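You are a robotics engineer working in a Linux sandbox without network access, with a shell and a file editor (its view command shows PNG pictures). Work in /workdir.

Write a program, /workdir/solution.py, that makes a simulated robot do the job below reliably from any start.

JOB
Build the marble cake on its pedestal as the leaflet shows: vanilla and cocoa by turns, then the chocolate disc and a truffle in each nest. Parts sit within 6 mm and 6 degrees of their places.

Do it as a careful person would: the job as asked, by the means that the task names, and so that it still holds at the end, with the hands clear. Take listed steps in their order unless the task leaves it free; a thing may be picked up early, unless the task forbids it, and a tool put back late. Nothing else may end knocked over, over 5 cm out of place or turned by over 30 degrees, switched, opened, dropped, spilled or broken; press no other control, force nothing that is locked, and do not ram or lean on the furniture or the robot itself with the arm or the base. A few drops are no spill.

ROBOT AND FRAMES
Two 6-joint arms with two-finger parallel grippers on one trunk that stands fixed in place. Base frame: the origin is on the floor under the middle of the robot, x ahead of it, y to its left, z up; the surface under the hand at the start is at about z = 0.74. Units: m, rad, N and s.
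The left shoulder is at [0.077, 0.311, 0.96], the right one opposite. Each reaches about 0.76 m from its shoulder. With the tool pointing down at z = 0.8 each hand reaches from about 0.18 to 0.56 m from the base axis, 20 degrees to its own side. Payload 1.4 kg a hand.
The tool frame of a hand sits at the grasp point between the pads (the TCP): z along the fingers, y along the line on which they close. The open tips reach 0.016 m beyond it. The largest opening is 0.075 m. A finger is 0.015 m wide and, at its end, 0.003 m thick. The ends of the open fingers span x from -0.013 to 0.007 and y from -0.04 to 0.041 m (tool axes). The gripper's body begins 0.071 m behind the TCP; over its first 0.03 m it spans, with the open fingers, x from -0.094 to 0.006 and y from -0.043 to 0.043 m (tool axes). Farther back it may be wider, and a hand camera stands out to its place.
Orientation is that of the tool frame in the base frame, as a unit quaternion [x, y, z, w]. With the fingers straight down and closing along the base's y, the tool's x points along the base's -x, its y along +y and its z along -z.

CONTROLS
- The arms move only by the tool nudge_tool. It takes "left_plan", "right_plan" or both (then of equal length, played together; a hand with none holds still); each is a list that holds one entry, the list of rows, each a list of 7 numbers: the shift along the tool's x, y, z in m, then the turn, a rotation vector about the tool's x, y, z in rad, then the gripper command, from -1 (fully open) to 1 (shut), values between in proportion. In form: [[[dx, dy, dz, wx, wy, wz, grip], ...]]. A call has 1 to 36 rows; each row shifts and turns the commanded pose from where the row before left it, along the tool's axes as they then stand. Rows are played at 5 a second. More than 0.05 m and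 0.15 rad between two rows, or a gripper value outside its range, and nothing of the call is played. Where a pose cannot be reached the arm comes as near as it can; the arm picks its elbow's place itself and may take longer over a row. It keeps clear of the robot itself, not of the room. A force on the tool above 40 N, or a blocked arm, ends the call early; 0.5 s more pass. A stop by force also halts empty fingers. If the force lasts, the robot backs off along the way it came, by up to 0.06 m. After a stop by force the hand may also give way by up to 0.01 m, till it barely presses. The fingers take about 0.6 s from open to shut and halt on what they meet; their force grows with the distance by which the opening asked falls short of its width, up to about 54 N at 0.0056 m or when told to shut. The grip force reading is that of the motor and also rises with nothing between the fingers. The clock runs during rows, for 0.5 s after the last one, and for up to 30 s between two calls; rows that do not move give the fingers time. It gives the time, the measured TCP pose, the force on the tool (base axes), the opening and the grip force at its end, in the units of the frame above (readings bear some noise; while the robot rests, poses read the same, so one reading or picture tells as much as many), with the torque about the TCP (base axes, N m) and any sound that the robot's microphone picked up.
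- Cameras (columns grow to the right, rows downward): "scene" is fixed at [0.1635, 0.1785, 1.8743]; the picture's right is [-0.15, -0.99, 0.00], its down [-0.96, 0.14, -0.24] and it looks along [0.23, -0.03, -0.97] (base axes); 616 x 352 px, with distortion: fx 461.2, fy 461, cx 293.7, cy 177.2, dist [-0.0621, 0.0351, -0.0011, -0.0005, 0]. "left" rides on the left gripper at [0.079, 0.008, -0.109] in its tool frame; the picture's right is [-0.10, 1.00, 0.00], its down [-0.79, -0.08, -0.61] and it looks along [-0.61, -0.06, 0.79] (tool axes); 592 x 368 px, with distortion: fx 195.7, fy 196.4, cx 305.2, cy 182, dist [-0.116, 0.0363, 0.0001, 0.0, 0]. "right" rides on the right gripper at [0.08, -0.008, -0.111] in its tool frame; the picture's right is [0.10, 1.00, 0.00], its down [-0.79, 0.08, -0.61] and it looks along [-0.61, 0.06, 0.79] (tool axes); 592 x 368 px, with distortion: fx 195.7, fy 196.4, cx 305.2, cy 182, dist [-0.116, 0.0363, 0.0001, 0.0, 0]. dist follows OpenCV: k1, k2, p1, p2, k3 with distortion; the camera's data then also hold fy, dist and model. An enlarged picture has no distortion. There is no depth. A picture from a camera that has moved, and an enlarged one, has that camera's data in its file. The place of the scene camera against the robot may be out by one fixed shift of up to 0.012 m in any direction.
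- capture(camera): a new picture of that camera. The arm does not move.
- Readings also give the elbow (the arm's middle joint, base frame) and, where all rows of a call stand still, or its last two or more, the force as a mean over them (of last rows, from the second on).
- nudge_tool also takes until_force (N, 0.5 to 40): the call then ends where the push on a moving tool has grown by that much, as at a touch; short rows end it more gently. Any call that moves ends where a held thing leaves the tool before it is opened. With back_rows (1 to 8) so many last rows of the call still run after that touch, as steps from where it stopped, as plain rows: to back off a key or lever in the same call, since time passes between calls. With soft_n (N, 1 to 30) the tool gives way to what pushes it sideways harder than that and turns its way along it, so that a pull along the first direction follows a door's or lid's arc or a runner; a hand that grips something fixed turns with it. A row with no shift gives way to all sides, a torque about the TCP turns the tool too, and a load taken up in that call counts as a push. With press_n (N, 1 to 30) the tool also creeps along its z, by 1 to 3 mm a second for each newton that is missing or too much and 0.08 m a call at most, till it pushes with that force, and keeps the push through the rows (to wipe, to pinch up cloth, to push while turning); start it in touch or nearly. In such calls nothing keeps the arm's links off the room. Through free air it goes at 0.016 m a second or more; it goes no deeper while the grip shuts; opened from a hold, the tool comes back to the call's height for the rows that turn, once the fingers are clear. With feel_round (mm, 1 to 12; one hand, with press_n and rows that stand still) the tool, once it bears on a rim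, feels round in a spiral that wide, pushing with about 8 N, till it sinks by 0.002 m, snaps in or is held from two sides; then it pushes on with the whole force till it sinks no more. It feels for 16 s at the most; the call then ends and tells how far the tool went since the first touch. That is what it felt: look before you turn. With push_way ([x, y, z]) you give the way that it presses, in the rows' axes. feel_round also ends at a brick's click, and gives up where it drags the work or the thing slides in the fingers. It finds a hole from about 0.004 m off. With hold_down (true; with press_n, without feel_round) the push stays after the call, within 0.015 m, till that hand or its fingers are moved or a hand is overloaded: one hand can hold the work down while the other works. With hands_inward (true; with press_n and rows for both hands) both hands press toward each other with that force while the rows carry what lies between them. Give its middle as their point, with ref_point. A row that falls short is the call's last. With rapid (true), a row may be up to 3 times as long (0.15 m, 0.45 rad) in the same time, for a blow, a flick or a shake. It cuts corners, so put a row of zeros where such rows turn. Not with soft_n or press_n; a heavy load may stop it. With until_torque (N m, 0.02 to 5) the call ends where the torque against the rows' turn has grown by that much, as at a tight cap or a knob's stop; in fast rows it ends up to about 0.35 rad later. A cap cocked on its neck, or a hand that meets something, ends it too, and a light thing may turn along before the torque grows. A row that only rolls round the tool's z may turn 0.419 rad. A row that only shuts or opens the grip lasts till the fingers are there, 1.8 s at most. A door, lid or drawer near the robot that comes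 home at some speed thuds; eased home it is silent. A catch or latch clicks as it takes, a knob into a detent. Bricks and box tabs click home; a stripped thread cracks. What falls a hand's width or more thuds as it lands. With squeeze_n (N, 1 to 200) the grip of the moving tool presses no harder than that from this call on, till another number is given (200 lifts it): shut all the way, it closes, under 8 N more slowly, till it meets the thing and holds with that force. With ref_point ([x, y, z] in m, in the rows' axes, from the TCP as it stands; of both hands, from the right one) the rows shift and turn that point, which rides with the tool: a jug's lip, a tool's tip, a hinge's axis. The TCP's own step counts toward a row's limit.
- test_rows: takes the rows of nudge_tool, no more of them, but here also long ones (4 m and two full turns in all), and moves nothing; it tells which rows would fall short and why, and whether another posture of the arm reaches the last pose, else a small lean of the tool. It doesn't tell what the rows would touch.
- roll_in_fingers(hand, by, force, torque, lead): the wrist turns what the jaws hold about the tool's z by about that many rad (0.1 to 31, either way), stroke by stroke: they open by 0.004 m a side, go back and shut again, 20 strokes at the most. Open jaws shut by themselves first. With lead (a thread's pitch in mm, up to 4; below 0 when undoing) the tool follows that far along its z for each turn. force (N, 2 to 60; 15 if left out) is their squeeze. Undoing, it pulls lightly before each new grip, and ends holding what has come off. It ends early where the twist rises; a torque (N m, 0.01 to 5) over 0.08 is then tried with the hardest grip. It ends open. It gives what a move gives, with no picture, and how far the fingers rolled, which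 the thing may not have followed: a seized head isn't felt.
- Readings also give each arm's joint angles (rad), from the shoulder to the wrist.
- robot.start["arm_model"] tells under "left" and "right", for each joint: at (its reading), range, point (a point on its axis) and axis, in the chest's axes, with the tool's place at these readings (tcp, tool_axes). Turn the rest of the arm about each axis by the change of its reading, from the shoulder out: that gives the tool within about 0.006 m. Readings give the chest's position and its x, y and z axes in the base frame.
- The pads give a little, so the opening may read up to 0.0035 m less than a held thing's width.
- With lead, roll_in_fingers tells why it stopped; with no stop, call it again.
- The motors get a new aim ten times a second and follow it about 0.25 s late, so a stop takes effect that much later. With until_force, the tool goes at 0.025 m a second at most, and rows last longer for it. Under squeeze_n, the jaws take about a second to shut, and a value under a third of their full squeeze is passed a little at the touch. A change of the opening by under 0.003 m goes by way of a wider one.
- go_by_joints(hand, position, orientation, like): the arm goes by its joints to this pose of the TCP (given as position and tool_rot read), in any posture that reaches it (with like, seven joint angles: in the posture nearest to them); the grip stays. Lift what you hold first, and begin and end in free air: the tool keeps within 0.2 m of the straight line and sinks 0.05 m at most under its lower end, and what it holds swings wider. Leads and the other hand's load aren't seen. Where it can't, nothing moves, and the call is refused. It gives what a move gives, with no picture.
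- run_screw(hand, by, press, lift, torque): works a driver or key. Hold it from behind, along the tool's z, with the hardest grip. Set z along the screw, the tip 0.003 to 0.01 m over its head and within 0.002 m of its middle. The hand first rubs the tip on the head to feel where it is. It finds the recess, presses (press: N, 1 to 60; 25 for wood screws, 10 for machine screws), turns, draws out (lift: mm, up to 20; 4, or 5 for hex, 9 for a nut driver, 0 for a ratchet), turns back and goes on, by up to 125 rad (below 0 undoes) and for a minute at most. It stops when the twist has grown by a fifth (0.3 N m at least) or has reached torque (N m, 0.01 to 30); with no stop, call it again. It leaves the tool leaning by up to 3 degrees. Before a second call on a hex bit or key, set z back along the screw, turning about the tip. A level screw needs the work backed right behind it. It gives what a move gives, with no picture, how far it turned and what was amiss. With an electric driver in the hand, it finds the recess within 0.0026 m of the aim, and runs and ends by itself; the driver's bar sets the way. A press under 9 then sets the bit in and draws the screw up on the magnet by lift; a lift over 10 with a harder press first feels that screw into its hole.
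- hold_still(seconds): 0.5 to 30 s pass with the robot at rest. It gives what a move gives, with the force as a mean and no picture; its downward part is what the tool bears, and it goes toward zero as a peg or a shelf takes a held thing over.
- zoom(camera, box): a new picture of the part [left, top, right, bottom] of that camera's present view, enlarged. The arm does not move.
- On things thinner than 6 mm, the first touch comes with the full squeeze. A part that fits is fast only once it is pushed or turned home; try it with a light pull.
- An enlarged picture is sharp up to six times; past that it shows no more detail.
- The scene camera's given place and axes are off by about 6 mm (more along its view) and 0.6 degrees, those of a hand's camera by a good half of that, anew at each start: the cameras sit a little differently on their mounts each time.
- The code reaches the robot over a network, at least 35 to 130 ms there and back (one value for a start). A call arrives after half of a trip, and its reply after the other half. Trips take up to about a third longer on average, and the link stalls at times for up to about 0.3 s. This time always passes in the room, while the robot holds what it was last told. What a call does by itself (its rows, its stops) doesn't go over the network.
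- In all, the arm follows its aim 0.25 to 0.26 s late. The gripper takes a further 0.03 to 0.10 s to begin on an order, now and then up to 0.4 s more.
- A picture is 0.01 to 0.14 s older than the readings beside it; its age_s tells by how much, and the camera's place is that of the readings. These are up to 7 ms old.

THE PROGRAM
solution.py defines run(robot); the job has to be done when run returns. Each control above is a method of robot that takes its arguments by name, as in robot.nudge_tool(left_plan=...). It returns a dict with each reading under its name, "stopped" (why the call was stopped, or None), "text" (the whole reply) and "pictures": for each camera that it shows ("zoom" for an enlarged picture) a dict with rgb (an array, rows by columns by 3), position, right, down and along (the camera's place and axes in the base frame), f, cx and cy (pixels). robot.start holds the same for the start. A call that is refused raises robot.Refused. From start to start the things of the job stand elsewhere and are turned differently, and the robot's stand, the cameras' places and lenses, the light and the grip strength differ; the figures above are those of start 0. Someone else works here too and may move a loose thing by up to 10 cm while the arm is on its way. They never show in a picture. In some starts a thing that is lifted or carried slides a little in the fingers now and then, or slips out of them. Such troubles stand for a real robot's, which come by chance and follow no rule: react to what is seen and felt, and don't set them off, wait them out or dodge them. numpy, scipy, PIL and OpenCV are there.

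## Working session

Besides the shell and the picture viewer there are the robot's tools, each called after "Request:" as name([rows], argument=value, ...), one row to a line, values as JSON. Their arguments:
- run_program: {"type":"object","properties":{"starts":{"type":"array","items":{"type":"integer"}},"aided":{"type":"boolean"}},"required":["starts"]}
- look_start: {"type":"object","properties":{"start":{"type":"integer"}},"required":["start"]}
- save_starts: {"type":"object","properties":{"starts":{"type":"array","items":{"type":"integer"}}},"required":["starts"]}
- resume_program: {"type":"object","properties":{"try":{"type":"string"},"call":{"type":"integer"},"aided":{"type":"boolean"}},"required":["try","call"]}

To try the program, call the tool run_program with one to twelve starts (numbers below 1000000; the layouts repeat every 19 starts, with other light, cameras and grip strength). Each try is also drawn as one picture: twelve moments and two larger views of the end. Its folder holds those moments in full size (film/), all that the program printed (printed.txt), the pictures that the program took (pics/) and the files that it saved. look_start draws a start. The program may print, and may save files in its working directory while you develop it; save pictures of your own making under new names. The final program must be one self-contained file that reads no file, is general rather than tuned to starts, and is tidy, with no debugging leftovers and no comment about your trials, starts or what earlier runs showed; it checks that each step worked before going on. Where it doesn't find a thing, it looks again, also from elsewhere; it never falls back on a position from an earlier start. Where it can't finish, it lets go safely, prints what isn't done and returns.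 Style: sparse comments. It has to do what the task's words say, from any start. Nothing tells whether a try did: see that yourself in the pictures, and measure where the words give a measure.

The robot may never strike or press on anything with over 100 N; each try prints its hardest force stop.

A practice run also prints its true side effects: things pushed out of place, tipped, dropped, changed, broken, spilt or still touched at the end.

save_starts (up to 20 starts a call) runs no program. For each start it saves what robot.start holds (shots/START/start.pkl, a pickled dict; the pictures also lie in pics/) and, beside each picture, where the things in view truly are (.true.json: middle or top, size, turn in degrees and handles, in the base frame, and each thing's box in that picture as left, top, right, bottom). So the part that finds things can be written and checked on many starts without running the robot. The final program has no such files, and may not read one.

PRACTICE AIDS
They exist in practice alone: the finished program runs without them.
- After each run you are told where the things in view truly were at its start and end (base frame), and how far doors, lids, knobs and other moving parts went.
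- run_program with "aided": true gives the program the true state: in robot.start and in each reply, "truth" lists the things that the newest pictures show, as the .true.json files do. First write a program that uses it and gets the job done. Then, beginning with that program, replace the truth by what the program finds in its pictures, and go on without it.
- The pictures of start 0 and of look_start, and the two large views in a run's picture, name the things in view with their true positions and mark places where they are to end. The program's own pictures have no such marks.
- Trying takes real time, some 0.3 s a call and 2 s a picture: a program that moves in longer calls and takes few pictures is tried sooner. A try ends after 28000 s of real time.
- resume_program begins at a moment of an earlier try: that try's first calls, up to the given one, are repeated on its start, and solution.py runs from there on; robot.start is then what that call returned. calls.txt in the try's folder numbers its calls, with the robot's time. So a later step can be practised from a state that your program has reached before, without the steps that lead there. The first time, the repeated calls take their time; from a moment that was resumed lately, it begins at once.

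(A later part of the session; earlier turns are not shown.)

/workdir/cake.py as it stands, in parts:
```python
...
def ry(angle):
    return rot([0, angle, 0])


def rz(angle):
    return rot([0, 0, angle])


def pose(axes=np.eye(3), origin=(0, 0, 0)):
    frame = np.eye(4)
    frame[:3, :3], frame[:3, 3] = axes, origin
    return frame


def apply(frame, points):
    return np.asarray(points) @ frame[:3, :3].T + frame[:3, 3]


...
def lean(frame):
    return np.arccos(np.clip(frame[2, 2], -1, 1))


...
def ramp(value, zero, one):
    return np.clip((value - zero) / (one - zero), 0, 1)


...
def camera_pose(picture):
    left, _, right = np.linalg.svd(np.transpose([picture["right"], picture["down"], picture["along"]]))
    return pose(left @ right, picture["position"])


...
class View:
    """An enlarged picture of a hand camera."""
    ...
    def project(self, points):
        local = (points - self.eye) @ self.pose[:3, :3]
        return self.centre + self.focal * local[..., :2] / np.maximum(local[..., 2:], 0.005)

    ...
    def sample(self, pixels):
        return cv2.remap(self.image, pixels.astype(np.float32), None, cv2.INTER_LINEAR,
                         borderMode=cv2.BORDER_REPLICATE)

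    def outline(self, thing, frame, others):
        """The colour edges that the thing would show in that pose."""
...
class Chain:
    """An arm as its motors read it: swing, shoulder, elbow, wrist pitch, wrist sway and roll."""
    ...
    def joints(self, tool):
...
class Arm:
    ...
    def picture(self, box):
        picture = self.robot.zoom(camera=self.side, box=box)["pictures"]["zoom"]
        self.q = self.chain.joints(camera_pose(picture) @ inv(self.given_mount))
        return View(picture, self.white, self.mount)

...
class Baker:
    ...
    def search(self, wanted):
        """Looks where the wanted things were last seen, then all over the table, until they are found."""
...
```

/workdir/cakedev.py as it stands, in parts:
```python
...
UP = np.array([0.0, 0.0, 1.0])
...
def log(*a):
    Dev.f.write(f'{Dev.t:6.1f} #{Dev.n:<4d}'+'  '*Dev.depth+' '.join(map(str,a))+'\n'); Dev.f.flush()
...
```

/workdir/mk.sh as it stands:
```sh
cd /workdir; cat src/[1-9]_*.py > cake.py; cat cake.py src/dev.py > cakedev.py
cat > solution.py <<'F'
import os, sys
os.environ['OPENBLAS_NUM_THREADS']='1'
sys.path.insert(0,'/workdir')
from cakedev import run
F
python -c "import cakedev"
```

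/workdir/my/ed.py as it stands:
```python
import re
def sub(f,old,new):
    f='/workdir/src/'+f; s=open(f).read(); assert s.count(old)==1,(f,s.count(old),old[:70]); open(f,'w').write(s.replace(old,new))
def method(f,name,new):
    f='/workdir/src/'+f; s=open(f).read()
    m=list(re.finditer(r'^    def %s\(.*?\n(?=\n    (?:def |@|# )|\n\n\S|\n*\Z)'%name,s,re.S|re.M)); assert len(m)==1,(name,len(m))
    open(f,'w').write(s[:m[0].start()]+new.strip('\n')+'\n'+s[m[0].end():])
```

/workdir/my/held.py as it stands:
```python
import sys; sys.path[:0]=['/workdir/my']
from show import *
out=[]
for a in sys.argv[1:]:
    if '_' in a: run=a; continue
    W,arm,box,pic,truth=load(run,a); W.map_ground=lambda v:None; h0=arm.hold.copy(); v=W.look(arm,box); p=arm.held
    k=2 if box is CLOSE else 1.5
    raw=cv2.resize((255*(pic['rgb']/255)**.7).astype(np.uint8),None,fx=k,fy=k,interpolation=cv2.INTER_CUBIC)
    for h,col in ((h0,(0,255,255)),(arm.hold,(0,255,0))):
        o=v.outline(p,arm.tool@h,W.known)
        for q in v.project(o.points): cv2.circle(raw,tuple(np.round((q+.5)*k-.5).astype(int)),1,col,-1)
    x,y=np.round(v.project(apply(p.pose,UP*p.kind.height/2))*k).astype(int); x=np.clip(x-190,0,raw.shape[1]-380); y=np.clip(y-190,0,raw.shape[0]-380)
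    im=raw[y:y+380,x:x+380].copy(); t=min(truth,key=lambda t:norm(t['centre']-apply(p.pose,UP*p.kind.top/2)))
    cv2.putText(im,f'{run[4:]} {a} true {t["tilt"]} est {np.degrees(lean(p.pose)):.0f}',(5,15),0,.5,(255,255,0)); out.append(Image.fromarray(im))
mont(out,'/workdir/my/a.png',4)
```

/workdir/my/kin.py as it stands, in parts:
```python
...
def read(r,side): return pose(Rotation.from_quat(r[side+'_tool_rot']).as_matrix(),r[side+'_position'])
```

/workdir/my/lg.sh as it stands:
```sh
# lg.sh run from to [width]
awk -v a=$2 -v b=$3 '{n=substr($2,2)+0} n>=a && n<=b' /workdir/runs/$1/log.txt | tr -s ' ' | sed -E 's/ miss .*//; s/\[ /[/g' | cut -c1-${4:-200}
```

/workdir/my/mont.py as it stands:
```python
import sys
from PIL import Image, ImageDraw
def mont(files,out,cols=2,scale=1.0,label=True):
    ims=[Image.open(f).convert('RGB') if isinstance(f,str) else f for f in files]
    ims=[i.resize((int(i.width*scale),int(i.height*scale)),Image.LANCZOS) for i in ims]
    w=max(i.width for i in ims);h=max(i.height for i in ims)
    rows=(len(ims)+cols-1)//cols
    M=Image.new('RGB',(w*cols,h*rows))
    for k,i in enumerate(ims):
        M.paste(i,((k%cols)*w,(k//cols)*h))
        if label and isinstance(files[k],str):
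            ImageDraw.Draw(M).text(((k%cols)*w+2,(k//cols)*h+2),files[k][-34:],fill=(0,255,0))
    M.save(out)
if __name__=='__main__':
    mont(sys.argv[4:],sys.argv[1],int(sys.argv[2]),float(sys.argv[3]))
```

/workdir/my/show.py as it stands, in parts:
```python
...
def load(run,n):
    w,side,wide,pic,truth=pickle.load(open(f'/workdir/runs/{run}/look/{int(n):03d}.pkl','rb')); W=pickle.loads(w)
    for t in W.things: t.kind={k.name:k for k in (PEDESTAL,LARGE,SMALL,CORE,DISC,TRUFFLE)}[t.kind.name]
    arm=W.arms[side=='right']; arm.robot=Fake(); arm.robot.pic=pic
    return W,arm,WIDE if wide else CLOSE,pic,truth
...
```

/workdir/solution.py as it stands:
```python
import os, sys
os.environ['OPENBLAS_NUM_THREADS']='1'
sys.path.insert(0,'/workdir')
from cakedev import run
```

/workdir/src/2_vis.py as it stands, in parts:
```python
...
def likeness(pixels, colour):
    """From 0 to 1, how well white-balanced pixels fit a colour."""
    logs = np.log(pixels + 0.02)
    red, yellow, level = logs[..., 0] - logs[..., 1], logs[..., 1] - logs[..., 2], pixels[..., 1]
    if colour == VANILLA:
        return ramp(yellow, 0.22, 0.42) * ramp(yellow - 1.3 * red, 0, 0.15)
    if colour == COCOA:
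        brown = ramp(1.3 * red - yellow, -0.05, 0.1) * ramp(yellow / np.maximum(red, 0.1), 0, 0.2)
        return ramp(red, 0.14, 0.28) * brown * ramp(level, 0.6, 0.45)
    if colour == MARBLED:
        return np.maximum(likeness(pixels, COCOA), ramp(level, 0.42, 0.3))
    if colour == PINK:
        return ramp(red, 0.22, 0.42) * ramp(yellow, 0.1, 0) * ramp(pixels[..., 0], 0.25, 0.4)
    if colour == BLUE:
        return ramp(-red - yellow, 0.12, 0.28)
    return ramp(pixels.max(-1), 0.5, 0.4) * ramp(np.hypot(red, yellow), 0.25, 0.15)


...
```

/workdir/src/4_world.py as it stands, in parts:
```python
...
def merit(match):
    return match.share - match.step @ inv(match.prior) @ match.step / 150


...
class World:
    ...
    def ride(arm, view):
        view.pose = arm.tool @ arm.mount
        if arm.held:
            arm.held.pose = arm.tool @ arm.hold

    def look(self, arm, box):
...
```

View /workdir/my/a.png

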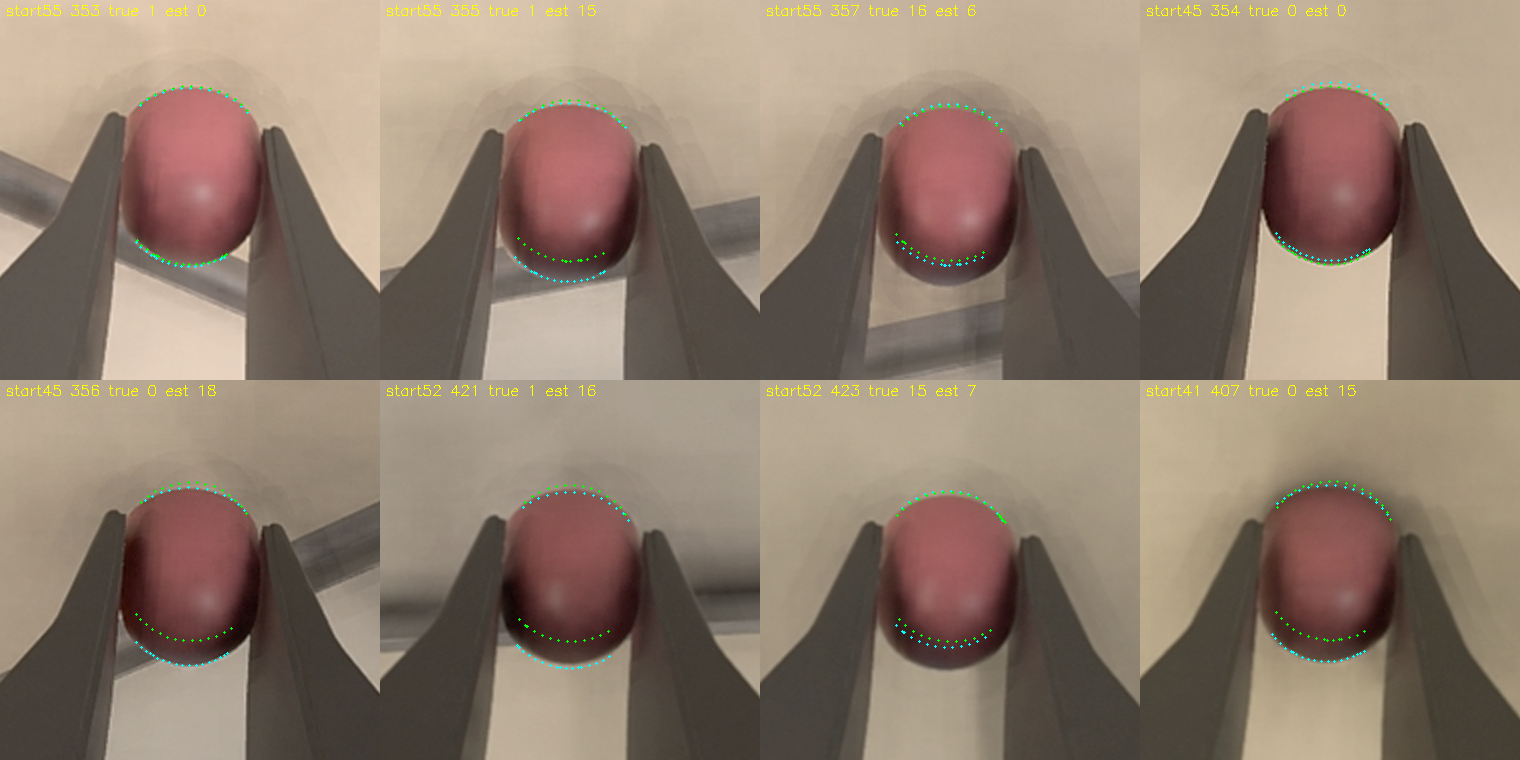

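```bash
cd /workdir; cat > my/slides.py <<'E'
import sys,re,numpy as np
for run in sys.argv[1:]:
    out=[]; first=False
    for l in open(f'/workdir/runs/{run}/log.txt'):
        m=re.search(r'PICK (\w)\w+ (\w+)',l)
        if m: who=m[1]+' '+m[2]; first=True
        m=re.search(r'#(\d+).*hold \[(.*?)\]((?: H:\S+)+)',l)
        if m:
            h=np.array(m[2].split(),float)
            if np.linalg.norm(h[:3])>(3.5 if first else 1.5) or np.linalg.norm(h[3:5])>(70 if first else 35): out.append(f'#{m[1]} {who}{"!" if first else ""} {np.round(h).astype(int).tolist()}{m[3]}')
            first=False
    print(run,*out[:8],sep='\n   ')
E
python my/slides.py $(cd runs; ls -d 008* 009*) | grep -v '^00.*zzz'; python - <<'E'
import sys,pickle; sys.path[:0]=['/workdir/my','/workdir']
from cake import *
from mont import *
st=pickle.load(open('/workdir/shots/4/start.pkl','rb')); ch=Chain(st,'right'); print(ch.wrist,ch.links,ch.low,ch.high)
out=[]
for s in (4,0,7):
    st=pickle.load(open(f'/workdir/shots/{s}/start.pkl','rb')); p=st['pictures']['scene']; T=pose(Rotation.from_quat(st['right_tool_rot']).as_matrix(),st['right_position']); q=ch.joints(T)
    F=pose(rz(q[0])@ry(q[1:4].sum()),apply(T,ch.wrist)); im=cv2.resize((255*(p['rgb']/255)**.6).astype(np.uint8),None,fx=4,fy=4,interpolation=cv2.INTER_CUBIC)
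    pts=apply(inv(camera_pose(p))@F,[(x,y,0) for x in (0,.05,.1) for y in(-.035,0,.035)]); px=(pts[:,:2]/pts[:,2:]*p['f']+[p['cx'],p['cy']])*4
    for a in px: cv2.circle(im,tuple(a.astype(int)),2,(0,255,0),-1)
    x,y=px[1].astype(int); out.append(Image.fromarray(im[y-200:y+200,x-150:x+250]))
out.append(Image.open('/workdir/runs/008_start23/film.png').crop((330,640,530,840)).resize((400,400)).point(lambda v:255*(v/255)**.6))
mont(out,'/workdir/my/a.png',4)
E
```

```text
008_start20
008_start23
008_start29
   #156 l sv6! [6, -1, 0, -1, -1, -15] H:.87/.80/105 H:.90/.90/105
   #307 l cv8 [1, 0, 2, 3, 11, 0] H:.39/.39/46 H:1.00/1.00/44
   #518 r t13 [-2, 0, 3, -14, -24, 5] H:.72/.72/43 H:.91/.90/43
008_start34
008_start37
   #242 r cv10 [1, 1, 3, -14, 24, 0] H:.35/.34/55 H:1.00/1.00/57
   #377 l t14 [-1, 0, 1, 0, 8, 0] H:.80/.80/40 H:.85/.85/39
008_start40
   #84 l cv8 [0, 0, 2, -1, 13, 0] H:.73/.72/52 H:1.00/1.00/50
   #267 l cv10 [1, 0, 3, 3, -12, -1] H:.31/.31/49 H:1.00/1.00/34
009_start38
009_start39
   #328 r t12 [0, 0, 2, 6, 9, -6] H:.77/.77/57 H:.74/.74/58
   #424 r t11 [-1, 0, 2, 0, 6, -1] H:.49/.49/41 H:.54/.54/41
   #475 r t13 [-4, 0, 8, -14, -189, 7] H:.58/.58/48 H:.82/.80/51
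   #477 r t13 [2, 0, -5, 14, 107, -6] H:.60/.60/48 H:.76/.75/49
   #479 r t13 [1, 0, 1, 19, 102, -11] H:.78/.77/49 H:.78/.78/50
   #481 r t13 [-3, 1, 10, -18, 190, 2] H:.62/.62/50 H:.75/.72/61
   #485 r t13 [-4, 1, 8, -10, 76, -22] H:.42/.42/62 H:.56/.54/66
   #487 r t13 [-3, 1, 7, -7, 57, -7] H:.48/.47/73 H:.69/.67/74
009_start41
   #407 r t12 [-4, 1, 6, 0, -268, 3] H:.47/.47/34 H:.61/.58/31
   #411 r t12 [3, 0, -7, 6, 138, 3] H:.54/.53/28 H:.77/.75/30
   #413 r t12 [1, 0, 0, -2, 59, 2] H:.70/.70/30 H:.76/.76/34
   #462 r t13 [-3, 0, 5, -14, -163, -1] H:.54/.54/35 H:.56/.54/34
   #464 r t13 [-2, 0, 2, -15, -173, -2] H:.70/.69/33 H:.71/.70/31
   #468 r t13 [0, 0, 0, 16, -35, 8] H:.61/.61/31 H:.70/.70/30
009_start42
   #375 r t11 [0, 0, 10, -12, 515, -4] H:.46/.46/48 H:.56/.48/66
   #386 r t11 [-1, 0, 1, 0, -24, 6] H:.51/.51/51 H:.50/.50/52
   #482 r t13 [-1, 0, 2, -5, 42, 2] H:.72/.72/40 H:.76/.75/41
009_start44
   #323 r t15 [-4, 0, 6, -5, -244, 0] H:.44/.44/32 H:.60/.57/30
   #325 r t15 [2, 0, -4, -13, 112, 3] H:.52/.51/29 H:.86/.85/28
   #422 r t12 [-4, 1, 6, -9, -304, 0] H:.47/.47/32 H:.55/.51/29
   #424 r t12 [-1, 0, 1, -11, -68, -3] H:.67/.67/30 H:.73/.73/30
   #437 r t12 [5, -1, -9, -5, 156, 1] H:.69/.69/29 H:.86/.83/28
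009_start45
   #321 r t15 [-1, 0, 2, -2, 12, 1] H:.70/.69/46 H:.70/.70/47
   #356 r t12 [-4, 0, 6, -10, -307, -1] H:.42/.42/31 H:.52/.48/29
   #358 r t12 [-1, 0, 0, -6, -35, -2] H:.68/.68/28 H:.72/.72/29
   #360 r t12 [0, 0, 0, -9, -39, -3] H:.67/.67/30 H:.71/.71/28
   #363 r t12 [2, 0, -4, 18, -150, 12] H:.66/.65/29 H:.67/.66/33
   #369 r t12 [-1, 0, 2, 10, -38, 5] H:.75/.75/32 H:.80/.80/35
   #465 r t14 [-2, 0, 3, -5, -14, 1] H:.57/.57/37 H:.72/.71/39
   #508 r t13! [-4, 1, 7, -4, -295, 6] H:.51/.51/35 H:.64/.60/33
009_start46
   #348 r t11 [-2, 0, 3, -4, -24, 2] H:.51/.51/37 H:.76/.76/38
   #386 r t13 [-1, 0, 2, -4, -39, 0] H:.59/.59/32 H:.66/.65/32
   #466 r t12 [-1, 0, 2, 1, -31, 0] H:.62/.62/34 H:.71/.71/31
   #470 r t12 [-3, 0, 5, -7, -220, 0] H:.59/.59/34 H:.66/.64/35
   #472 r t12 [2, 0, -4, -1, 70, -1] H:.57/.57/35 H:.71/.71/31
   #474 r t12 [0, 0, 0, -10, 43, 0] H:.61/.61/31 H:.71/.71/31
009_start47
009_start49
   #424 l t13 [-1, 0, 0, -4, -36, 0] H:.67/.67/21 H:.71/.71/21
   #441 r t14 [1, 0, 0, -4, 39, 1] H:.54/.54/37 H:.54/.54/37
009_start52
   #421 r t15! [-3, 0, 5, -14, -283, -4] H:.42/.42/33 H:.50/.47/32
   #423 r t15 [0, 0, -1, 15, -116, 10] H:.81/.80/32
   #435 r t15 [-2, 0, 2, 11, -37, 6] H:.79/.79/33 H:.89/.89/36
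009_start55
   #355 r t11 [-4, 0, 6, -1, -276, 2] H:.44/.44/32 H:.61/.58/28
   #357 r t11 [-1, 0, 1, -6, -93, -2] H:.69/.69/29 H:.83/.82/29
   #361 r t11 [0, 0, 0, 4, -50, 3] H:.68/.68/28 H:.73/.73/26
   #363 r t11 [2, 0, -3, 8, -89, 6] H:.74/.74/31 H:.82/.82/33
   #367 r t11 [1, 0, -1, 11, -15, 6] H:.75/.75/32 H:.76/.76/34
   #369 r t11 [4, -1, -8, -22, -43, -21] H:.74/.73/34 H:.87/.86/39
   #379 r t11 [2, 0, -4, -12, 166, -4] H:.74/.74/31 H:.83/.81/23
   #383 r t11 [-1, 0, 3, 2, -87, 2] H:.50/.50/26 H:.81/.80/31
009_start59
   #34 l Lv2! [5, 0, -1, -13, -1, -67] H:.99/.96/141
   #371 r t12 [-2, 0, 3, 0, -40, 0] H:.57/.57/37 H:.70/.70/37
   #374 r t12 [0, 0, 2, -1, 41, 0] H:.71/.71/42 H:.74/.74/38
   #408 r t14! [-4, 1, 8, 0, -366, 10] H:.50/.50/36 H:.66/.60/38
   #410 r t14 [0, 0, -2, 8, -78, 7] H:.76/.76/38 H:.79/.79/39
   #412 r t14 [1, 0, -1, 18, -14, 8] H:.79/.79/38 H:.82/.82/39
[-4.40111814e-02  6.46021431e-05 -1.66253906e-01] [0.0200125  0.26404566 0.25222999 0.07399084] [-2.54295201 -1.49597001  0.45       -4.39770702 -1.49589026 -2.01968323] [ 2.97955799  2.01940999  2.77471204 -1.40592702  1.49588974  2.01929677]
```

View /workdir/my/a.png

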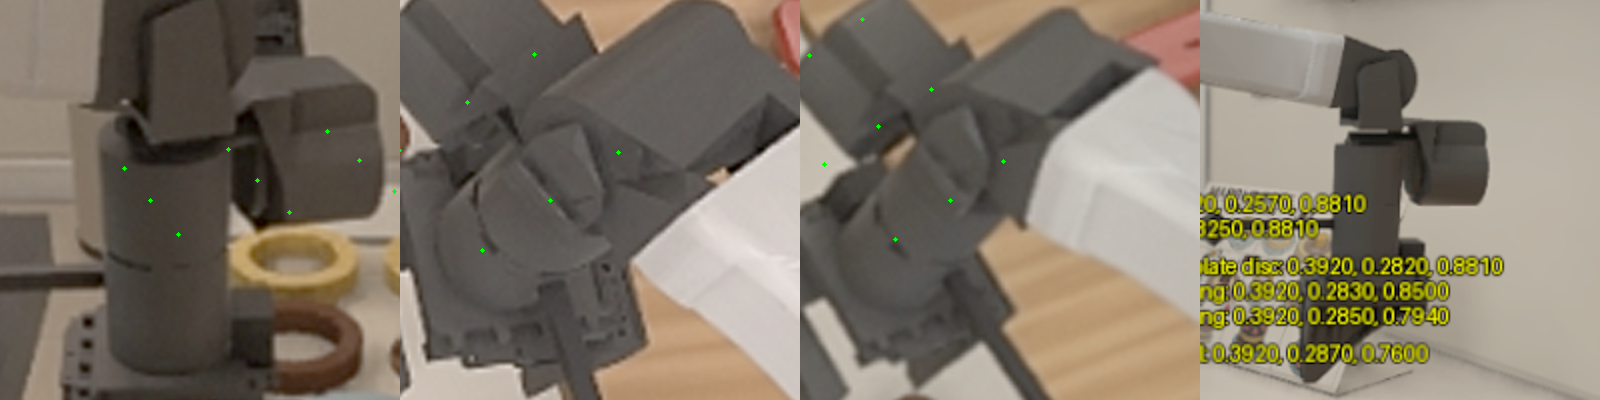

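```bash
cd /workdir; sh my/lg.sh 009_start39 468 476 150; python my/held.py 009_start39 473 475 477 481 487 424 009_start42 375 386 009_start46 348 009_start49 424 441 008_start29 518
```

```text
 643.1 #468 adj [1.5 1. 3.9 7.1 -5.3 4.9] -> [1.2 0.2 -0. 3.7 -1.9 3.5] want [0. 6. 4. -7. 0. 0.]
 645.3 #469 gap 0 0.0199 12.8
 646.9 #470 glide [-3.1 -1.2 -5.8 -1.1 3.7 -3. ] open 0.0197
 646.9 #471 look r C 0.0s [-0. 0.3 0.1 -0.1 0.1 0.1] hold [1.1 -0.5 0.7 5. -2.2 -6.3] H:.94/.92/48 t14:1.00/.98/56
 646.9 #471 PLACE right [324. 0. 743.]
 650.3 #472 travel r [321.4 0.4 787.1] err [0.2 -0.1 0.8 -1.4 1.5 4.2] q [0.92, 0.58, 1.64, -2.56, -0.08, 0.2] open 0.0197
 650.3 #473 look r C 0.1s [0.1 -0.5 -0.1 0. 0. 0. ] hold [-0.1 -0.1 -0.1 2.4 1. -2.6] H:.58/.58/48 H:.56/.54/50
 652.2 #474 adj [0.9 -0.5 17.8 -1.6 -2.7 6.2] -> [-1.7 -1.5 -1.8 -4.8 6.7 -12.9] want [0. 44. 13. -55. 0. -21.]
 652.2 #475 look r C 0.1s [0. -0. -0. 0. 0. 0.] hold [-3.9 0.3 7.7 -13.7 -188.9 7.2] H:.58/.58/48 H:.82/.80/51
 654.2 #476 adj [2. 3.3 -7.4 169.4 -67.1 11.8] -> [-0.4 -3.4 -1.4 3.6 3.8 18.1] want [24. 110. -244. 308. -52. 0.]
```

View /workdir/my/a.png

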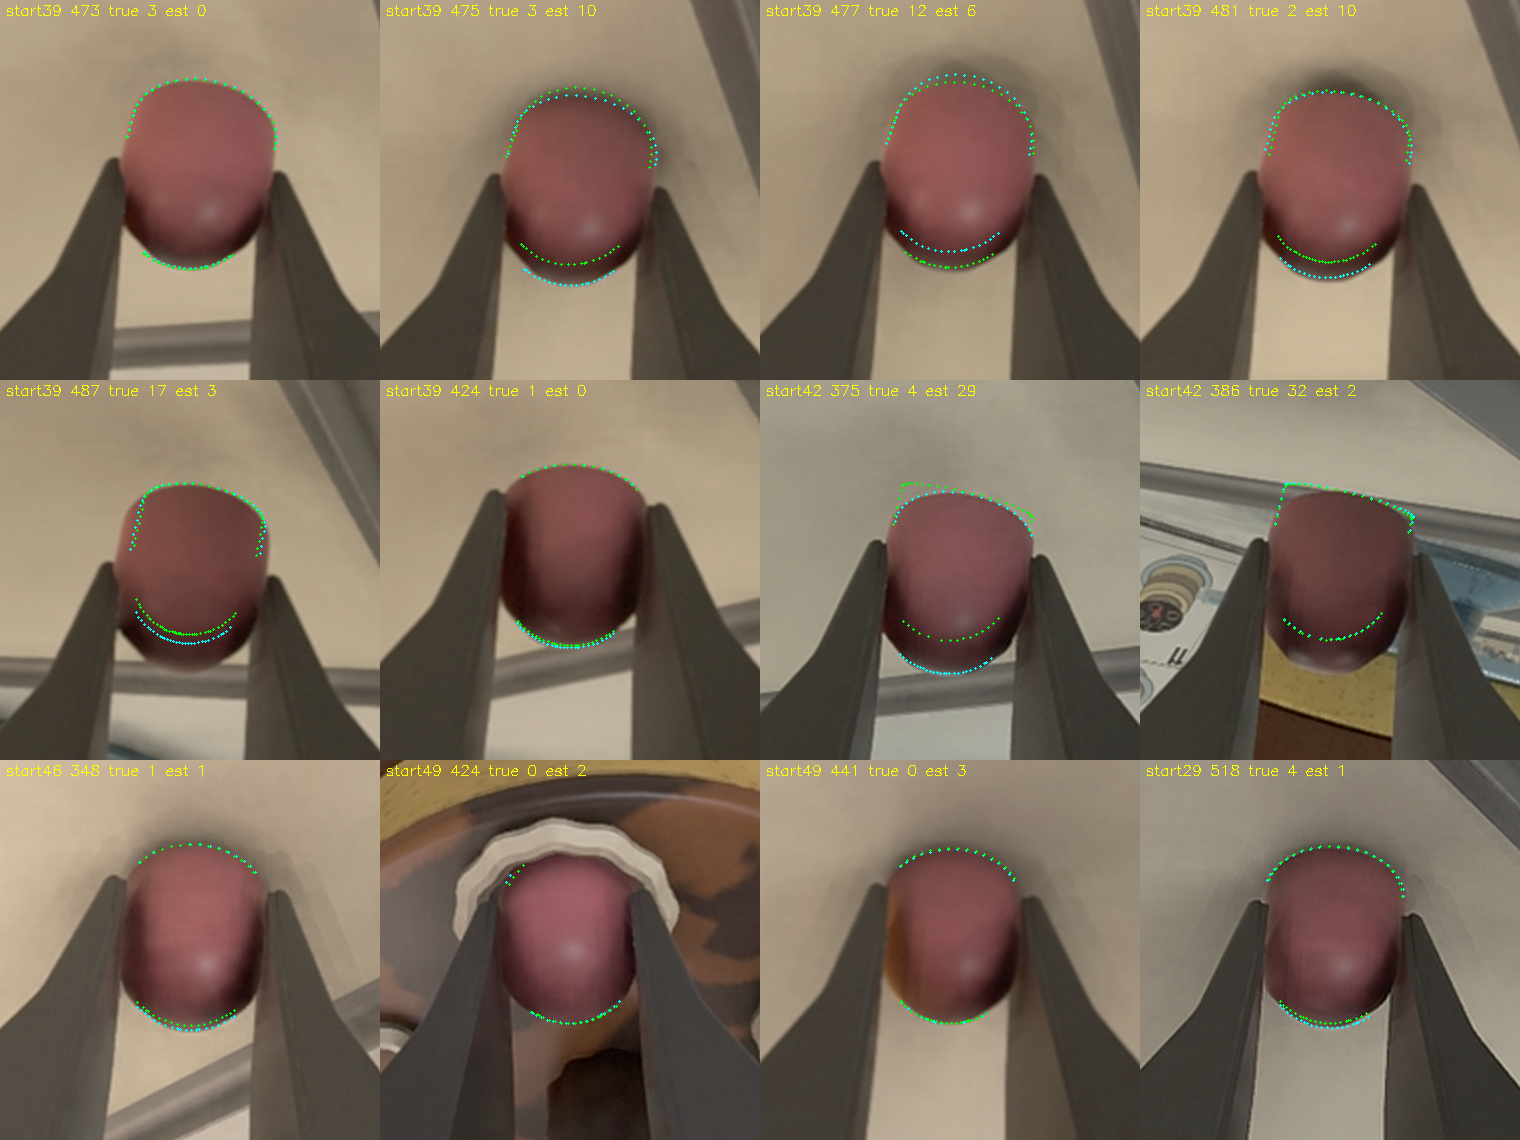

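```bash
cd /workdir; cat > my/evalheld.py <<'E'
import sys,re,glob; sys.path[:0]=['/workdir/my']
from show import *
from multiprocessing import Pool
def one(run):
    rows=[]; hold=None
    for l in open(f'/workdir/runs/{run}/log.txt'):
        m=re.search(r'PICK (\w)\w+ (\w+)',l)
        if m: who=m[2]; hold=None
        m=re.search(r'#(\d+).*hold \[',l)
        if m and who[0] in sys.argv[1]:
            W,arm,box,pic,truth=load(run,m[1]); W.map_ground=lambda v:None; W.discover=lambda *a:None; W.follow=lambda *a:None
            if hold is not None: arm.hold,arm.hold_cov=hold
            notes=[]; f=View.fit
            def fit(*a): r=f(*a); notes.append(f'{r.share:.2f}/{merit(r):.2f}/{r.count}'); return r
            View.fit=fit; W.look(arm,box); View.fit=f; hold=arm.hold,arm.hold_cov; p=arm.held; c=apply(p.pose,UP*p.kind.top/2)
            if not truth: continue
            t=min(truth,key=lambda t:norm(t['centre']-c)); rows.append((run,m[1],arm.side[0]+who,1e3*(c-t['centre']),np.degrees(lean(p.pose))-t['tilt'],notes))
    return rows
if __name__=='__main__':
    runs=[r.split('/')[-1] for p in sys.argv[2:] for r in sorted(glob.glob(f'/workdir/runs/{p}*'))]
    R=sum(Pool(2).map(one,runs),[]); E=np.array([[*r[3],r[4]] for r in R])
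    print(len(R),'mean',E.mean(0),'std',E.std(0),'p99',np.percentile(abs(E),99,axis=0),'second',sum(len(r[5])>1 for r in R))
    for r in sorted(R,key=lambda r:-(norm(r[3])+abs(r[4])/3))[:8]: print(*r[:4],round(r[4],1),*r[5])
    print('poor:',*[f'{r[0]} {r[1]} {r[5]}' for r in sorted(R,key=lambda r:max(r[5]))[:6]],sep='\n  ')
E
python my/evalheld.py t 008 009; python - <<'E'
import sys; sys.path[:0]=['/workdir/my']
from show import *
np.set_printoptions(precision=2)
for run,n in (('009_start55',355),('009_start52',421),('009_start39',475),('009_start49',424)):
    W,arm,box,pic,truth=load(run,n); v=arm.picture(box); W.ride(arm,v); o=v.outline(arm.held,arm.held.pose,W.known); px=v.project(o.points)
    for i,s in ((px[:,1].argmax(),1),(px[:,1].argmin(),-1)):
        S=v.sample(px[i][None,None]+s*np.arange(-12,7,2)[None,:,None]*np.array([0,1]))[0]; L=np.log(S+.02)
        print(n,'G',S[:,1],'r',L[:,0]-L[:,1],'y',L[:,1]-L[:,2])
E
```

```text
603 mean [-3.2  0.4 -1.4 -2.6] std [ 4.9  3.5  2.6 10. ] p99 [12.2 11.3 11.8 32.6] second 191
009_start39 525 lt13 [-5.5 -4.9  2.1] -94.8 0.40/0.40/40 0.35/0.34/37
009_start39 492 rt13 [ 12.2  23.5 -17.1] -18.0 0.72/0.72/76 0.71/0.71/76
009_start39 532 lt13 [-4.2 -3.5  1.9] -94.9 0.46/0.46/41 0.32/0.31/34
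009_start39 534 lt13 [-3.9 -3.7  2. ] -94.8 0.49/0.49/41 0.48/0.48/42
009_start39 527 lt13 [-3.2 -2.8  2.2] -94.8 0.45/0.45/40 0.38/0.36/37
009_start39 489 rt13 [ 13.3  21.3 -16.4] -18.9 0.70/0.70/74 0.72/0.72/75
009_start39 487 rt13 [ 11.8  19.7 -16.5] -13.7 0.48/0.47/73 0.69/0.67/74
009_start42 386 rt11 [ 5.5 14.6 -4.8] -30.2 0.51/0.51/51 0.50/0.50/52
poor:
  009_start42 379 ['0.16/0.16/45', '0.10/0.10/49']
  009_start39 525 ['0.40/0.40/40', '0.35/0.34/37']
  008_start23 452 ['0.43/0.43/46', '0.37/0.36/59']
  009_start46 426 ['0.44/0.44/32', '0.38/0.34/29']
  009_start46 428 ['0.44/0.44/32', '0.44/0.40/27']
  009_start41 403 ['0.44/0.44/34', '0.42/0.38/31']
355 G [0.18 0.18 0.2  0.23 0.29 0.37 0.46 0.55 0.84 1.  ] r [ 0.54  0.41  0.3   0.21  0.12  0.03 -0.01 -0.   -0.02 -0.02] y [-0.13 -0.11 -0.09 -0.12 -0.13 -0.11 -0.07 -0.03 -0.02 -0.02]
355 G [0.44 0.44 0.43 0.42 0.42 0.4  0.83 0.87 0.86 0.86] r [0.56 0.55 0.56 0.56 0.54 0.51 0.11 0.04 0.04 0.04] y [-0.1  -0.09 -0.08 -0.07 -0.07 -0.02  0.02  0.06  0.06  0.07]
421 G [0.14 0.16 0.19 0.21 0.26 0.5  0.86 0.87 0.87 0.89] r [0.58 0.48 0.4  0.34 0.27 0.1  0.03 0.04 0.03 0.03] y [-0.06 -0.04 -0.    0.03  0.08  0.07  0.04  0.05  0.06  0.05]
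421 G [0.36 0.35 0.36 0.36 0.36 0.36 0.38 0.65 0.74 0.73] r [0.59 0.59 0.58 0.58 0.57 0.56 0.48 0.14 0.04 0.03] y [-0.07 -0.07 -0.06 -0.06 -0.05 -0.06 -0.03 -0.01 -0.01  0.01]
475 G [0.18 0.18 0.16 0.18 0.27 0.36 0.66 0.91 0.93 0.95] r [0.66 0.58 0.51 0.39 0.23 0.17 0.06 0.02 0.02 0.02] y [-0.12 -0.09 -0.04 -0.   -0.03  0.01  0.03  0.05  0.06  0.06]
475 G [0.31 0.31 0.29 0.27 0.25 0.23 0.31 0.39 0.49 0.6 ] r [0.52 0.52 0.54 0.53 0.51 0.49 0.22 0.06 0.05 0.04] y [-0.06 -0.08 -0.08 -0.09 -0.08 -0.05  0.03  0.07  0.06  0.05]
424 G [0.24 0.22 0.22 0.23 0.25 0.27 0.3  0.31 0.28 0.26] r [0.64 0.64 0.61 0.56 0.53 0.45 0.38 0.39 0.41 0.43] y [-0.16 -0.16 -0.13 -0.09 -0.1  -0.07  0.07  0.2   0.25  0.27]
424 G [0.24 0.23 0.2  0.18 0.16 0.16 0.19 0.2  0.38 0.65] r [0.58 0.59 0.63 0.61 0.64 0.58 0.43 0.31 0.17 0.09] y [-0.08 -0.08 -0.08 -0.05 -0.05 -0.04  0.01  0.16  0.1   0.1 ]
```

```bash
cd /workdir; cat > /tmp/e.py <<'E'
import sys; sys.path.insert(0,'/workdir/my')
from ed import *
sub('2_vis.py','return ramp(red, 0.22, 0.42) * ramp(yellow, 0.1, 0) * ramp(pixels[..., 0], 0.25, 0.4)','return ramp(red - 1.3 * np.maximum(yellow, 0), 0.03, 0.35)')
s=open('/workdir/my/evalheld.py').read()
s=s.replace("-t['tilt'],notes))\n    return rows","""-t['tilt'],notes,c))
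    off=[np.median([o[3] for o in rows if norm(o[6][:2]-r[6][:2])<.12],0) for r in rows]
    return [(*r[:3],r[3]-o,*r[4:]) for r,o in zip(rows,off) if r[4]>-80]""")
open('/workdir/my/evalheld.py','w').write(s)
E
python /tmp/e.py; sh mk.sh; python my/evalheld.py t 008 009
```

```text
599 mean [ 0.   0.  -0.  -0.3] std [0.9 0.6 1.1 2.1] p99 [2.8 1.9 5.9 8.5] second 52
009_start55 393 rt11 [ 1.3  1.4 -7.9] 8.3 0.59/0.59/32 1.00/0.99/29
009_start55 395 rt11 [ 0.7 -0.3 -7.6] 7.6 1.00/1.00/30
009_start55 383 rt11 [ 1.9  0.2 -6.2] 9.9 0.45/0.45/33 1.00/0.99/31
009_start55 387 rt11 [ 0.9 -0.7 -6.7] 8.4 1.00/1.00/32
009_start55 397 rt11 [ 0.1  0.9 -7. ] 7.0 1.00/1.00/30
009_start55 385 rt11 [ 0.7  0.1 -5.9] 9.3 1.00/1.00/32
009_start55 399 rt11 [-0.2  0.8 -6.4] 6.3 1.00/1.00/30
009_start55 391 rt11 [ 0.3  1.3 -5. ] 8.7 1.00/1.00/31
poor:
  008_start29 403 ['0.58/0.58/33', '0.56/0.56/32']
  008_start23 428 ['0.59/0.59/32', '0.62/0.62/32']
  008_start34 408 ['0.62/0.62/37', '0.59/0.59/37']
  008_start29 405 ['0.64/0.64/33', '0.62/0.62/32']
  009_start47 331 ['0.65/0.65/40', '0.65/0.65/40']
  009_start49 378 ['0.66/0.66/35', '0.60/0.59/40']
```

```bash
cd /workdir; python my/held.py 008_start29 403 008_start23 428 008_start34 408 009_start47 331 009_start49 378 009_start39 525 534 009_start55 393; python my/evalheld.py Lsc 008 009;  python my/evalheld.py D 008 009
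```

```text
861 mean [0. 0. 0. 0.] std [0.6 0.7 0.5 0.4] p99 [1.9 1.8 1.5 0.8] second 10
008_start40 156 rcc9 [1.3 4.4 1.4] -0.3 1.00/1.00/51
008_start37 149 rcc9 [-0.5  2.6  2.5] -0.7 1.00/0.99/56
009_start49 114 rsv6 [2.1 2.2 1.5] -0.9 1.00/1.00/108
009_start41 76 rcv8 [-0.9  2.8  1.6] -0.5 1.00/1.00/55
009_start44 118 rsv6 [-2.4 -0.5  1.9] -0.2 0.98/0.98/100
009_start59 137 rcc9 [1.8 2.4 0.7] 0.4 1.00/1.00/57
009_start55 80 rcv8 [1.8 2.4 0.6] 0.2 1.00/1.00/54
008_start29 66 lsc5 [-2.9  0.2 -0.1] -0.6 1.00/1.00/99
poor:
  009_start39 202 ['0.00/-0.00/0', '0.00/-0.00/0']
  009_start44 85 ['0.64/0.64/25', '0.00/-0.02/0']
  009_start47 88 ['0.74/0.74/27', '0.73/0.73/26']
  008_start40 126 ['0.76/0.75/103', '0.75/0.75/102']
  009_start47 124 ['0.77/0.77/102', '0.80/0.80/101']
  009_start46 144 ['0.83/0.82/106']
69 mean [ 0. -0.  0. -0.] std [0.3 0.5 0.3 0.4] p99 [0.9 1.4 1.  0.8] second 1
009_start46 302 lD1 [-0.6 -1.7  0.9] 0.3 0.95/0.95/229
009_start38 271 lD1 [-0.2 -1.3  0.8] -0.1 0.97/0.97/231
009_start47 284 lD1 [ 0.7 -0.8 -1. ] 0.4 0.97/0.97/231
008_start29 330 lD1 [0.4 1.2 0.4] -0.4 0.47/0.45/232 0.98/0.97/233
008_start23 339 lD1 [ 0.2  1.3 -0.1] 0.1 0.98/0.98/234
008_start40 287 lD1 [0.  0.  1.1] -0.8 0.90/0.86/225
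008_start29 332 lD1 [-1.  0.  0.] 0.6 0.98/0.97/237
009_start59 271 lD1 [-0.   1.1  0. ] 0.2 0.92/0.92/226
poor:
  009_start59 267 ['0.88/0.88/226']
  009_start41 296 ['0.89/0.89/209']
  009_start52 272 ['0.89/0.89/218']
  009_start52 275 ['0.89/0.89/218']
  008_start40 287 ['0.90/0.86/225']
  009_start41 297 ['0.91/0.91/210']
```

View /workdir/my/a.png

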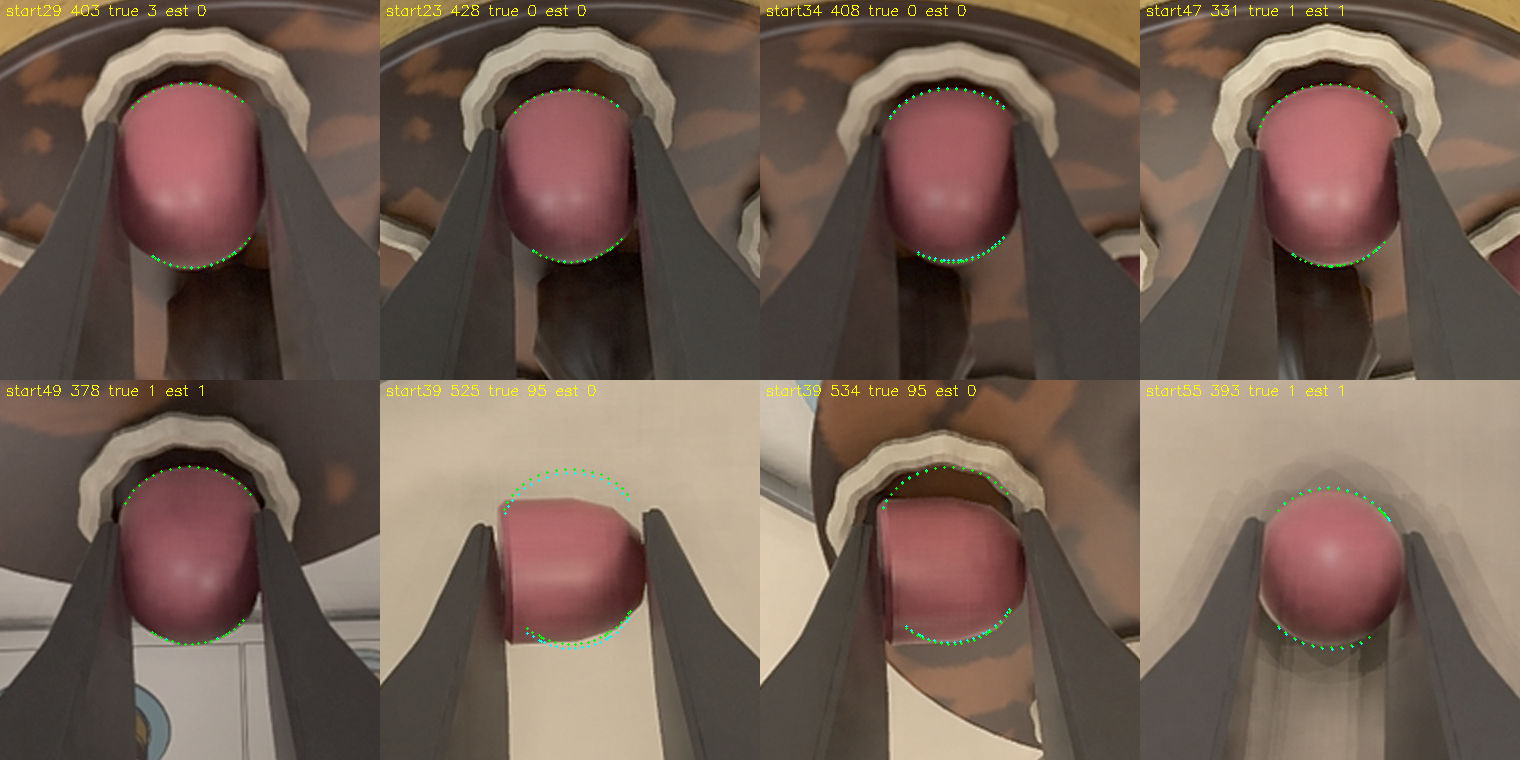

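```bash
cd /workdir; cat > my/moved.py <<'E'
# true places of resting things that appear without the robot having put them there
import sys,glob,pickle,re,numpy as np
for run in sys.argv[1:]:
    fs=sorted(glob.glob(f'/workdir/runs/{run}/look/*.pkl'),key=lambda f:int(f.split('/')[-1][:-4])); seen=[]; out=[]
    log=open(f'/workdir/runs/{run}/log.txt').read(); placed={int(n) for n in re.findall(r'#(\d+) *PLACED',log)}; held={int(n) for n in re.findall(r'#(\d+).* hold ',log)}
    for f in fs:
        n=int(f.split('/')[-1][:-4]); truth=pickle.load(open(f,'rb'))[4] or []
        for t in truth:
            if 'tray' in t['name'] or n in held: continue
            if not any(o['name']==t['name'] and np.linalg.norm(np.subtract(o['centre'],t['centre']))<.006 for o in seen):
                if n>30 and n not in placed and t['centre'][2]<.79: out.append(f"#{n} {t['name']} {t['centre']} {t['tilt']}")
                seen.append(t)
    print(run,'; '.join(out[:5]))
E
python my/moved.py $(cd runs; ls -d 006* 008* 009*); sh my/lg.sh 009_start46 154 163 200; sh my/lg.sh 009_start47 184 193 150;  python my/show.py 009_start39 147 202 009_start45 309 009_start46 160
```

```text
006_start0 
006_start5 #73 vanilla core [0.429, -0.182, 0.758] 0
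008_start20 
008_start23 #545 cake pedestal [0.392, 0.287, 0.76] 0; #545 pink truffle [0.328, -0.124, 0.75] 95
008_start29 
008_start34 #517 pink truffle [0.506, -0.163, 0.755] 0
008_start37 
008_start40 
009_start38 
009_start39 #437 pink truffle [0.344, -0.072, 0.755] 0
009_start41 
009_start42 
009_start44 #378 pink truffle [0.28, -0.038, 0.755] 0; #380 pink truffle [0.268, -0.05, 0.755] 0
009_start45 #309 pink truffle [0.437, -0.135, 0.755] 0
009_start46 #160 cocoa core [0.331, -0.176, 0.758] 0
009_start47 
009_start49 #209 small cocoa ring [0.379, 0.072, 0.758] 0
009_start52 
009_start55 
009_start59 
 203.9 #154 look l W 0.1s [0.3 0. 0.1 0.2 -0.1 0.8] hold [0. 0. -0.1 0.4 1.4 0.3] H:.98/.98/63 P0:.95/.95/84 D1:1.00/1.00/163 Lv2:.95/.95/40 Lc3:.93/.92/114 sc5:.99/.99/95 cv8:1.00/1.00/15 t11:.99/.99
 205.4 #155 gap 0.0295 0.0294 0.0
 207.2 #156 glide [0.7 0.6 2.1 -4.6 -6.5 2.4] open 0.0294
 207.2 #157 look l W 0.1s [-0.4 -0.3 -0. -0.3 0.6 -1.5] P0:.96/.95/74 D1:1.00/1.00/198 Lv2:.97/.97/34 Lc3:.90/.90/134 sc5:1.00/1.00/128 sv6:.86/.85/83 cv8:.72/.72/25 cv8*:.65/.65/26 t11:1.00/1.00/84 t
 207.2 #157 PLACED sv6 (array([0.6, -0.3, 0.4]), 3)
 207.2 #157 grasp l cc9 3.04 0.5 0.4s
 207.2 #157 grasp r cc9 0.25 0.1 0.3s
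 207.2 #157 PICK right cc9 [254.1 -230.8 743.2] 0
 210.5 #158 travel l [353.9 359.7 940. ] err [1.3 1.6 2.1 7.5 -1. 2.1] q [0.21, 0.4, 1.27, -1.57, -0.02, -0.05] open 0.0294
 210.5 #158 grasp r cc9 0.25 0.1 0.3s
 215.8 #159 travel r [253.2 -234.3 809.7] err [0.5 -0.1 4.9 4. -11. -8.4] q [0.42, 0.06, 2.24, -2.34, 0.09, 0.88] open 0.0568
 215.8 #160 look r W 0.1s [-0.7 -0. -0.6 -0.4 4.7 0.1] cc9:.00/.00/82 cc9*:.00/.00/82 t13:1.00/1.00/30 t14:1.00/1.00/88 LOST cc9
 215.8 #160 SETBACK the core (cocoa) is not where it was
 217.9 #161 glide [1. 0.2 1.5 8.2 -14.1 -2.3] open 0.0568
 220.9 #162 travel r [304.8 -212.7 940. ] err [0.1 1.3 -1.6 0.6 -0.4 10.8] q [0.33, 0.29, 1.46, -1.58, 0.01, -0.02] open 0.0568
 220.9 #163 look r W 0.1s [0.4 0.6 0.1 1. -1.4 1.2] sc5:.96/.96/75 cv10:1.00/.99/82 t12:1.00/.99/33 t13:1.00/1.00/61 t14:1.00/1.00/80 cc9:1.00/1.00/82 +cc9[329.6 -175.3 743. ]
 220.9 #163 grasp l cc9 2.42 0.4 0.4s
 220.9 #163 grasp r cc9 0.0 0.1 0.2s
 220.9 #163 PICK right cc9 [329.6 -175.3 743. ] 0
 220.9 #163 grasp r cc9 0.0 0.1 0.2s
 241.6 #184 adj [-2.2 2.7 17.8 6.8 -2.8 2.1] -> [-0. 1.2 2.5 -5.2 -13.4 -0.6] want [0. 32. 18. -43. -18. 0.]
 241.6 #185 look l W 0.0s [0.2 -0. 0.1 -0.1 -0.3 0.1] D1:.94/.94/17 Lv2:.98/.98/171
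 243.7 #186 adj [-0.2 0.8 22.7 -2.3 -15. 0.5] -> [-1.2 -1.5 1. -9. -9.3 2.7] want [0. 45. 16. -53. 0. 3.]
 244.6 #187 adj [-1.2 -1.5 3. -9. -9.3 2.7] -> [0.4 1.4 1.9 -1.5 -16.8 -4.1] want [0. 10. -6. -7. 0. -7.]
 245.6 #188 adj [0.4 1.4 1.9 -1.5 -16.8 -4.1] -> [0.9 0.6 2. -4.3 -13.1 4.5] want [0. 8. -6. 8. 0. 10.]
 246.6 #189 adj [0.9 0.6 2. -4.3 -13.1 4.5] -> [-1.1 -0.5 2. -12.1 -8.6 -2.2] want [0. 6. -4. 7. 0. -8.]
 247.6 #190 adj [-1.1 -0.5 2. -12.1 -8.6 -2.2] -> [0.6 1.2 2. -10.9 -12.7 -1. ] want [0. 6. -4. -7. 0. 5.]
 248.5 #191 adj [0.6 1.2 2. -10.9 -12.7 -1. ] -> [-0.6 -1.4 -1.8 -13. -10.8 -0.2] want [0. -6. 20. -19. 0. 0.]
 249.5 #192 adj [-0.6 -1.4 -1.8 -13. -10.8 -0.2] -> [-0.3 -0.1 -2.1 -4.8 -11.6 -11.8] want [0. 0. 0. -7. 0. -11.]
 250.5 #193 adj [-0.3 -0.1 -2.1 -4.8 -11.6 -11.8] -> [-0.3 -1.8 -3.1 -10.5 -9.6 -4.7] want [0. -7. 4. 0. 0. 7.]
 250.5 #193 SETBACK the fingers did not get round the large ring (vanilla)
009_start39 147 P0:0.51/0.51/43 P0*:0.50/0.50/42 D1:0.22/0.22/67 D1*:0.48/0.45/75 Lc3:0.83/0.82/24 Lv4:1.00/0.98/38
009_start39 202 P0:1.00/1.00/79 D1:1.00/1.00/53 Lc3:0.98/0.98/124 Lv4:0.98/0.97/42 sv6:1.00/1.00/51 sc7:1.00/1.00/117 t11:0.99/0.99/88 t12:0.99/0.99/76 t13:0.94/0.94/88 t15:0.99/0.99/88
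009_start45 309 P0:0.76/0.75/45 Lv2:0.96/0.96/27 Lc3:1.00/1.00/20 t11:0.94/0.93/80 t12:0.00/0.00/80 t12*:0.00/0.00/80 t15:1.00/1.00/80
009_start46 160 cc9:0.00/0.00/82 cc9*:0.00/0.00/82 t13:1.00/1.00/30 t14:1.00/1.00/88
```

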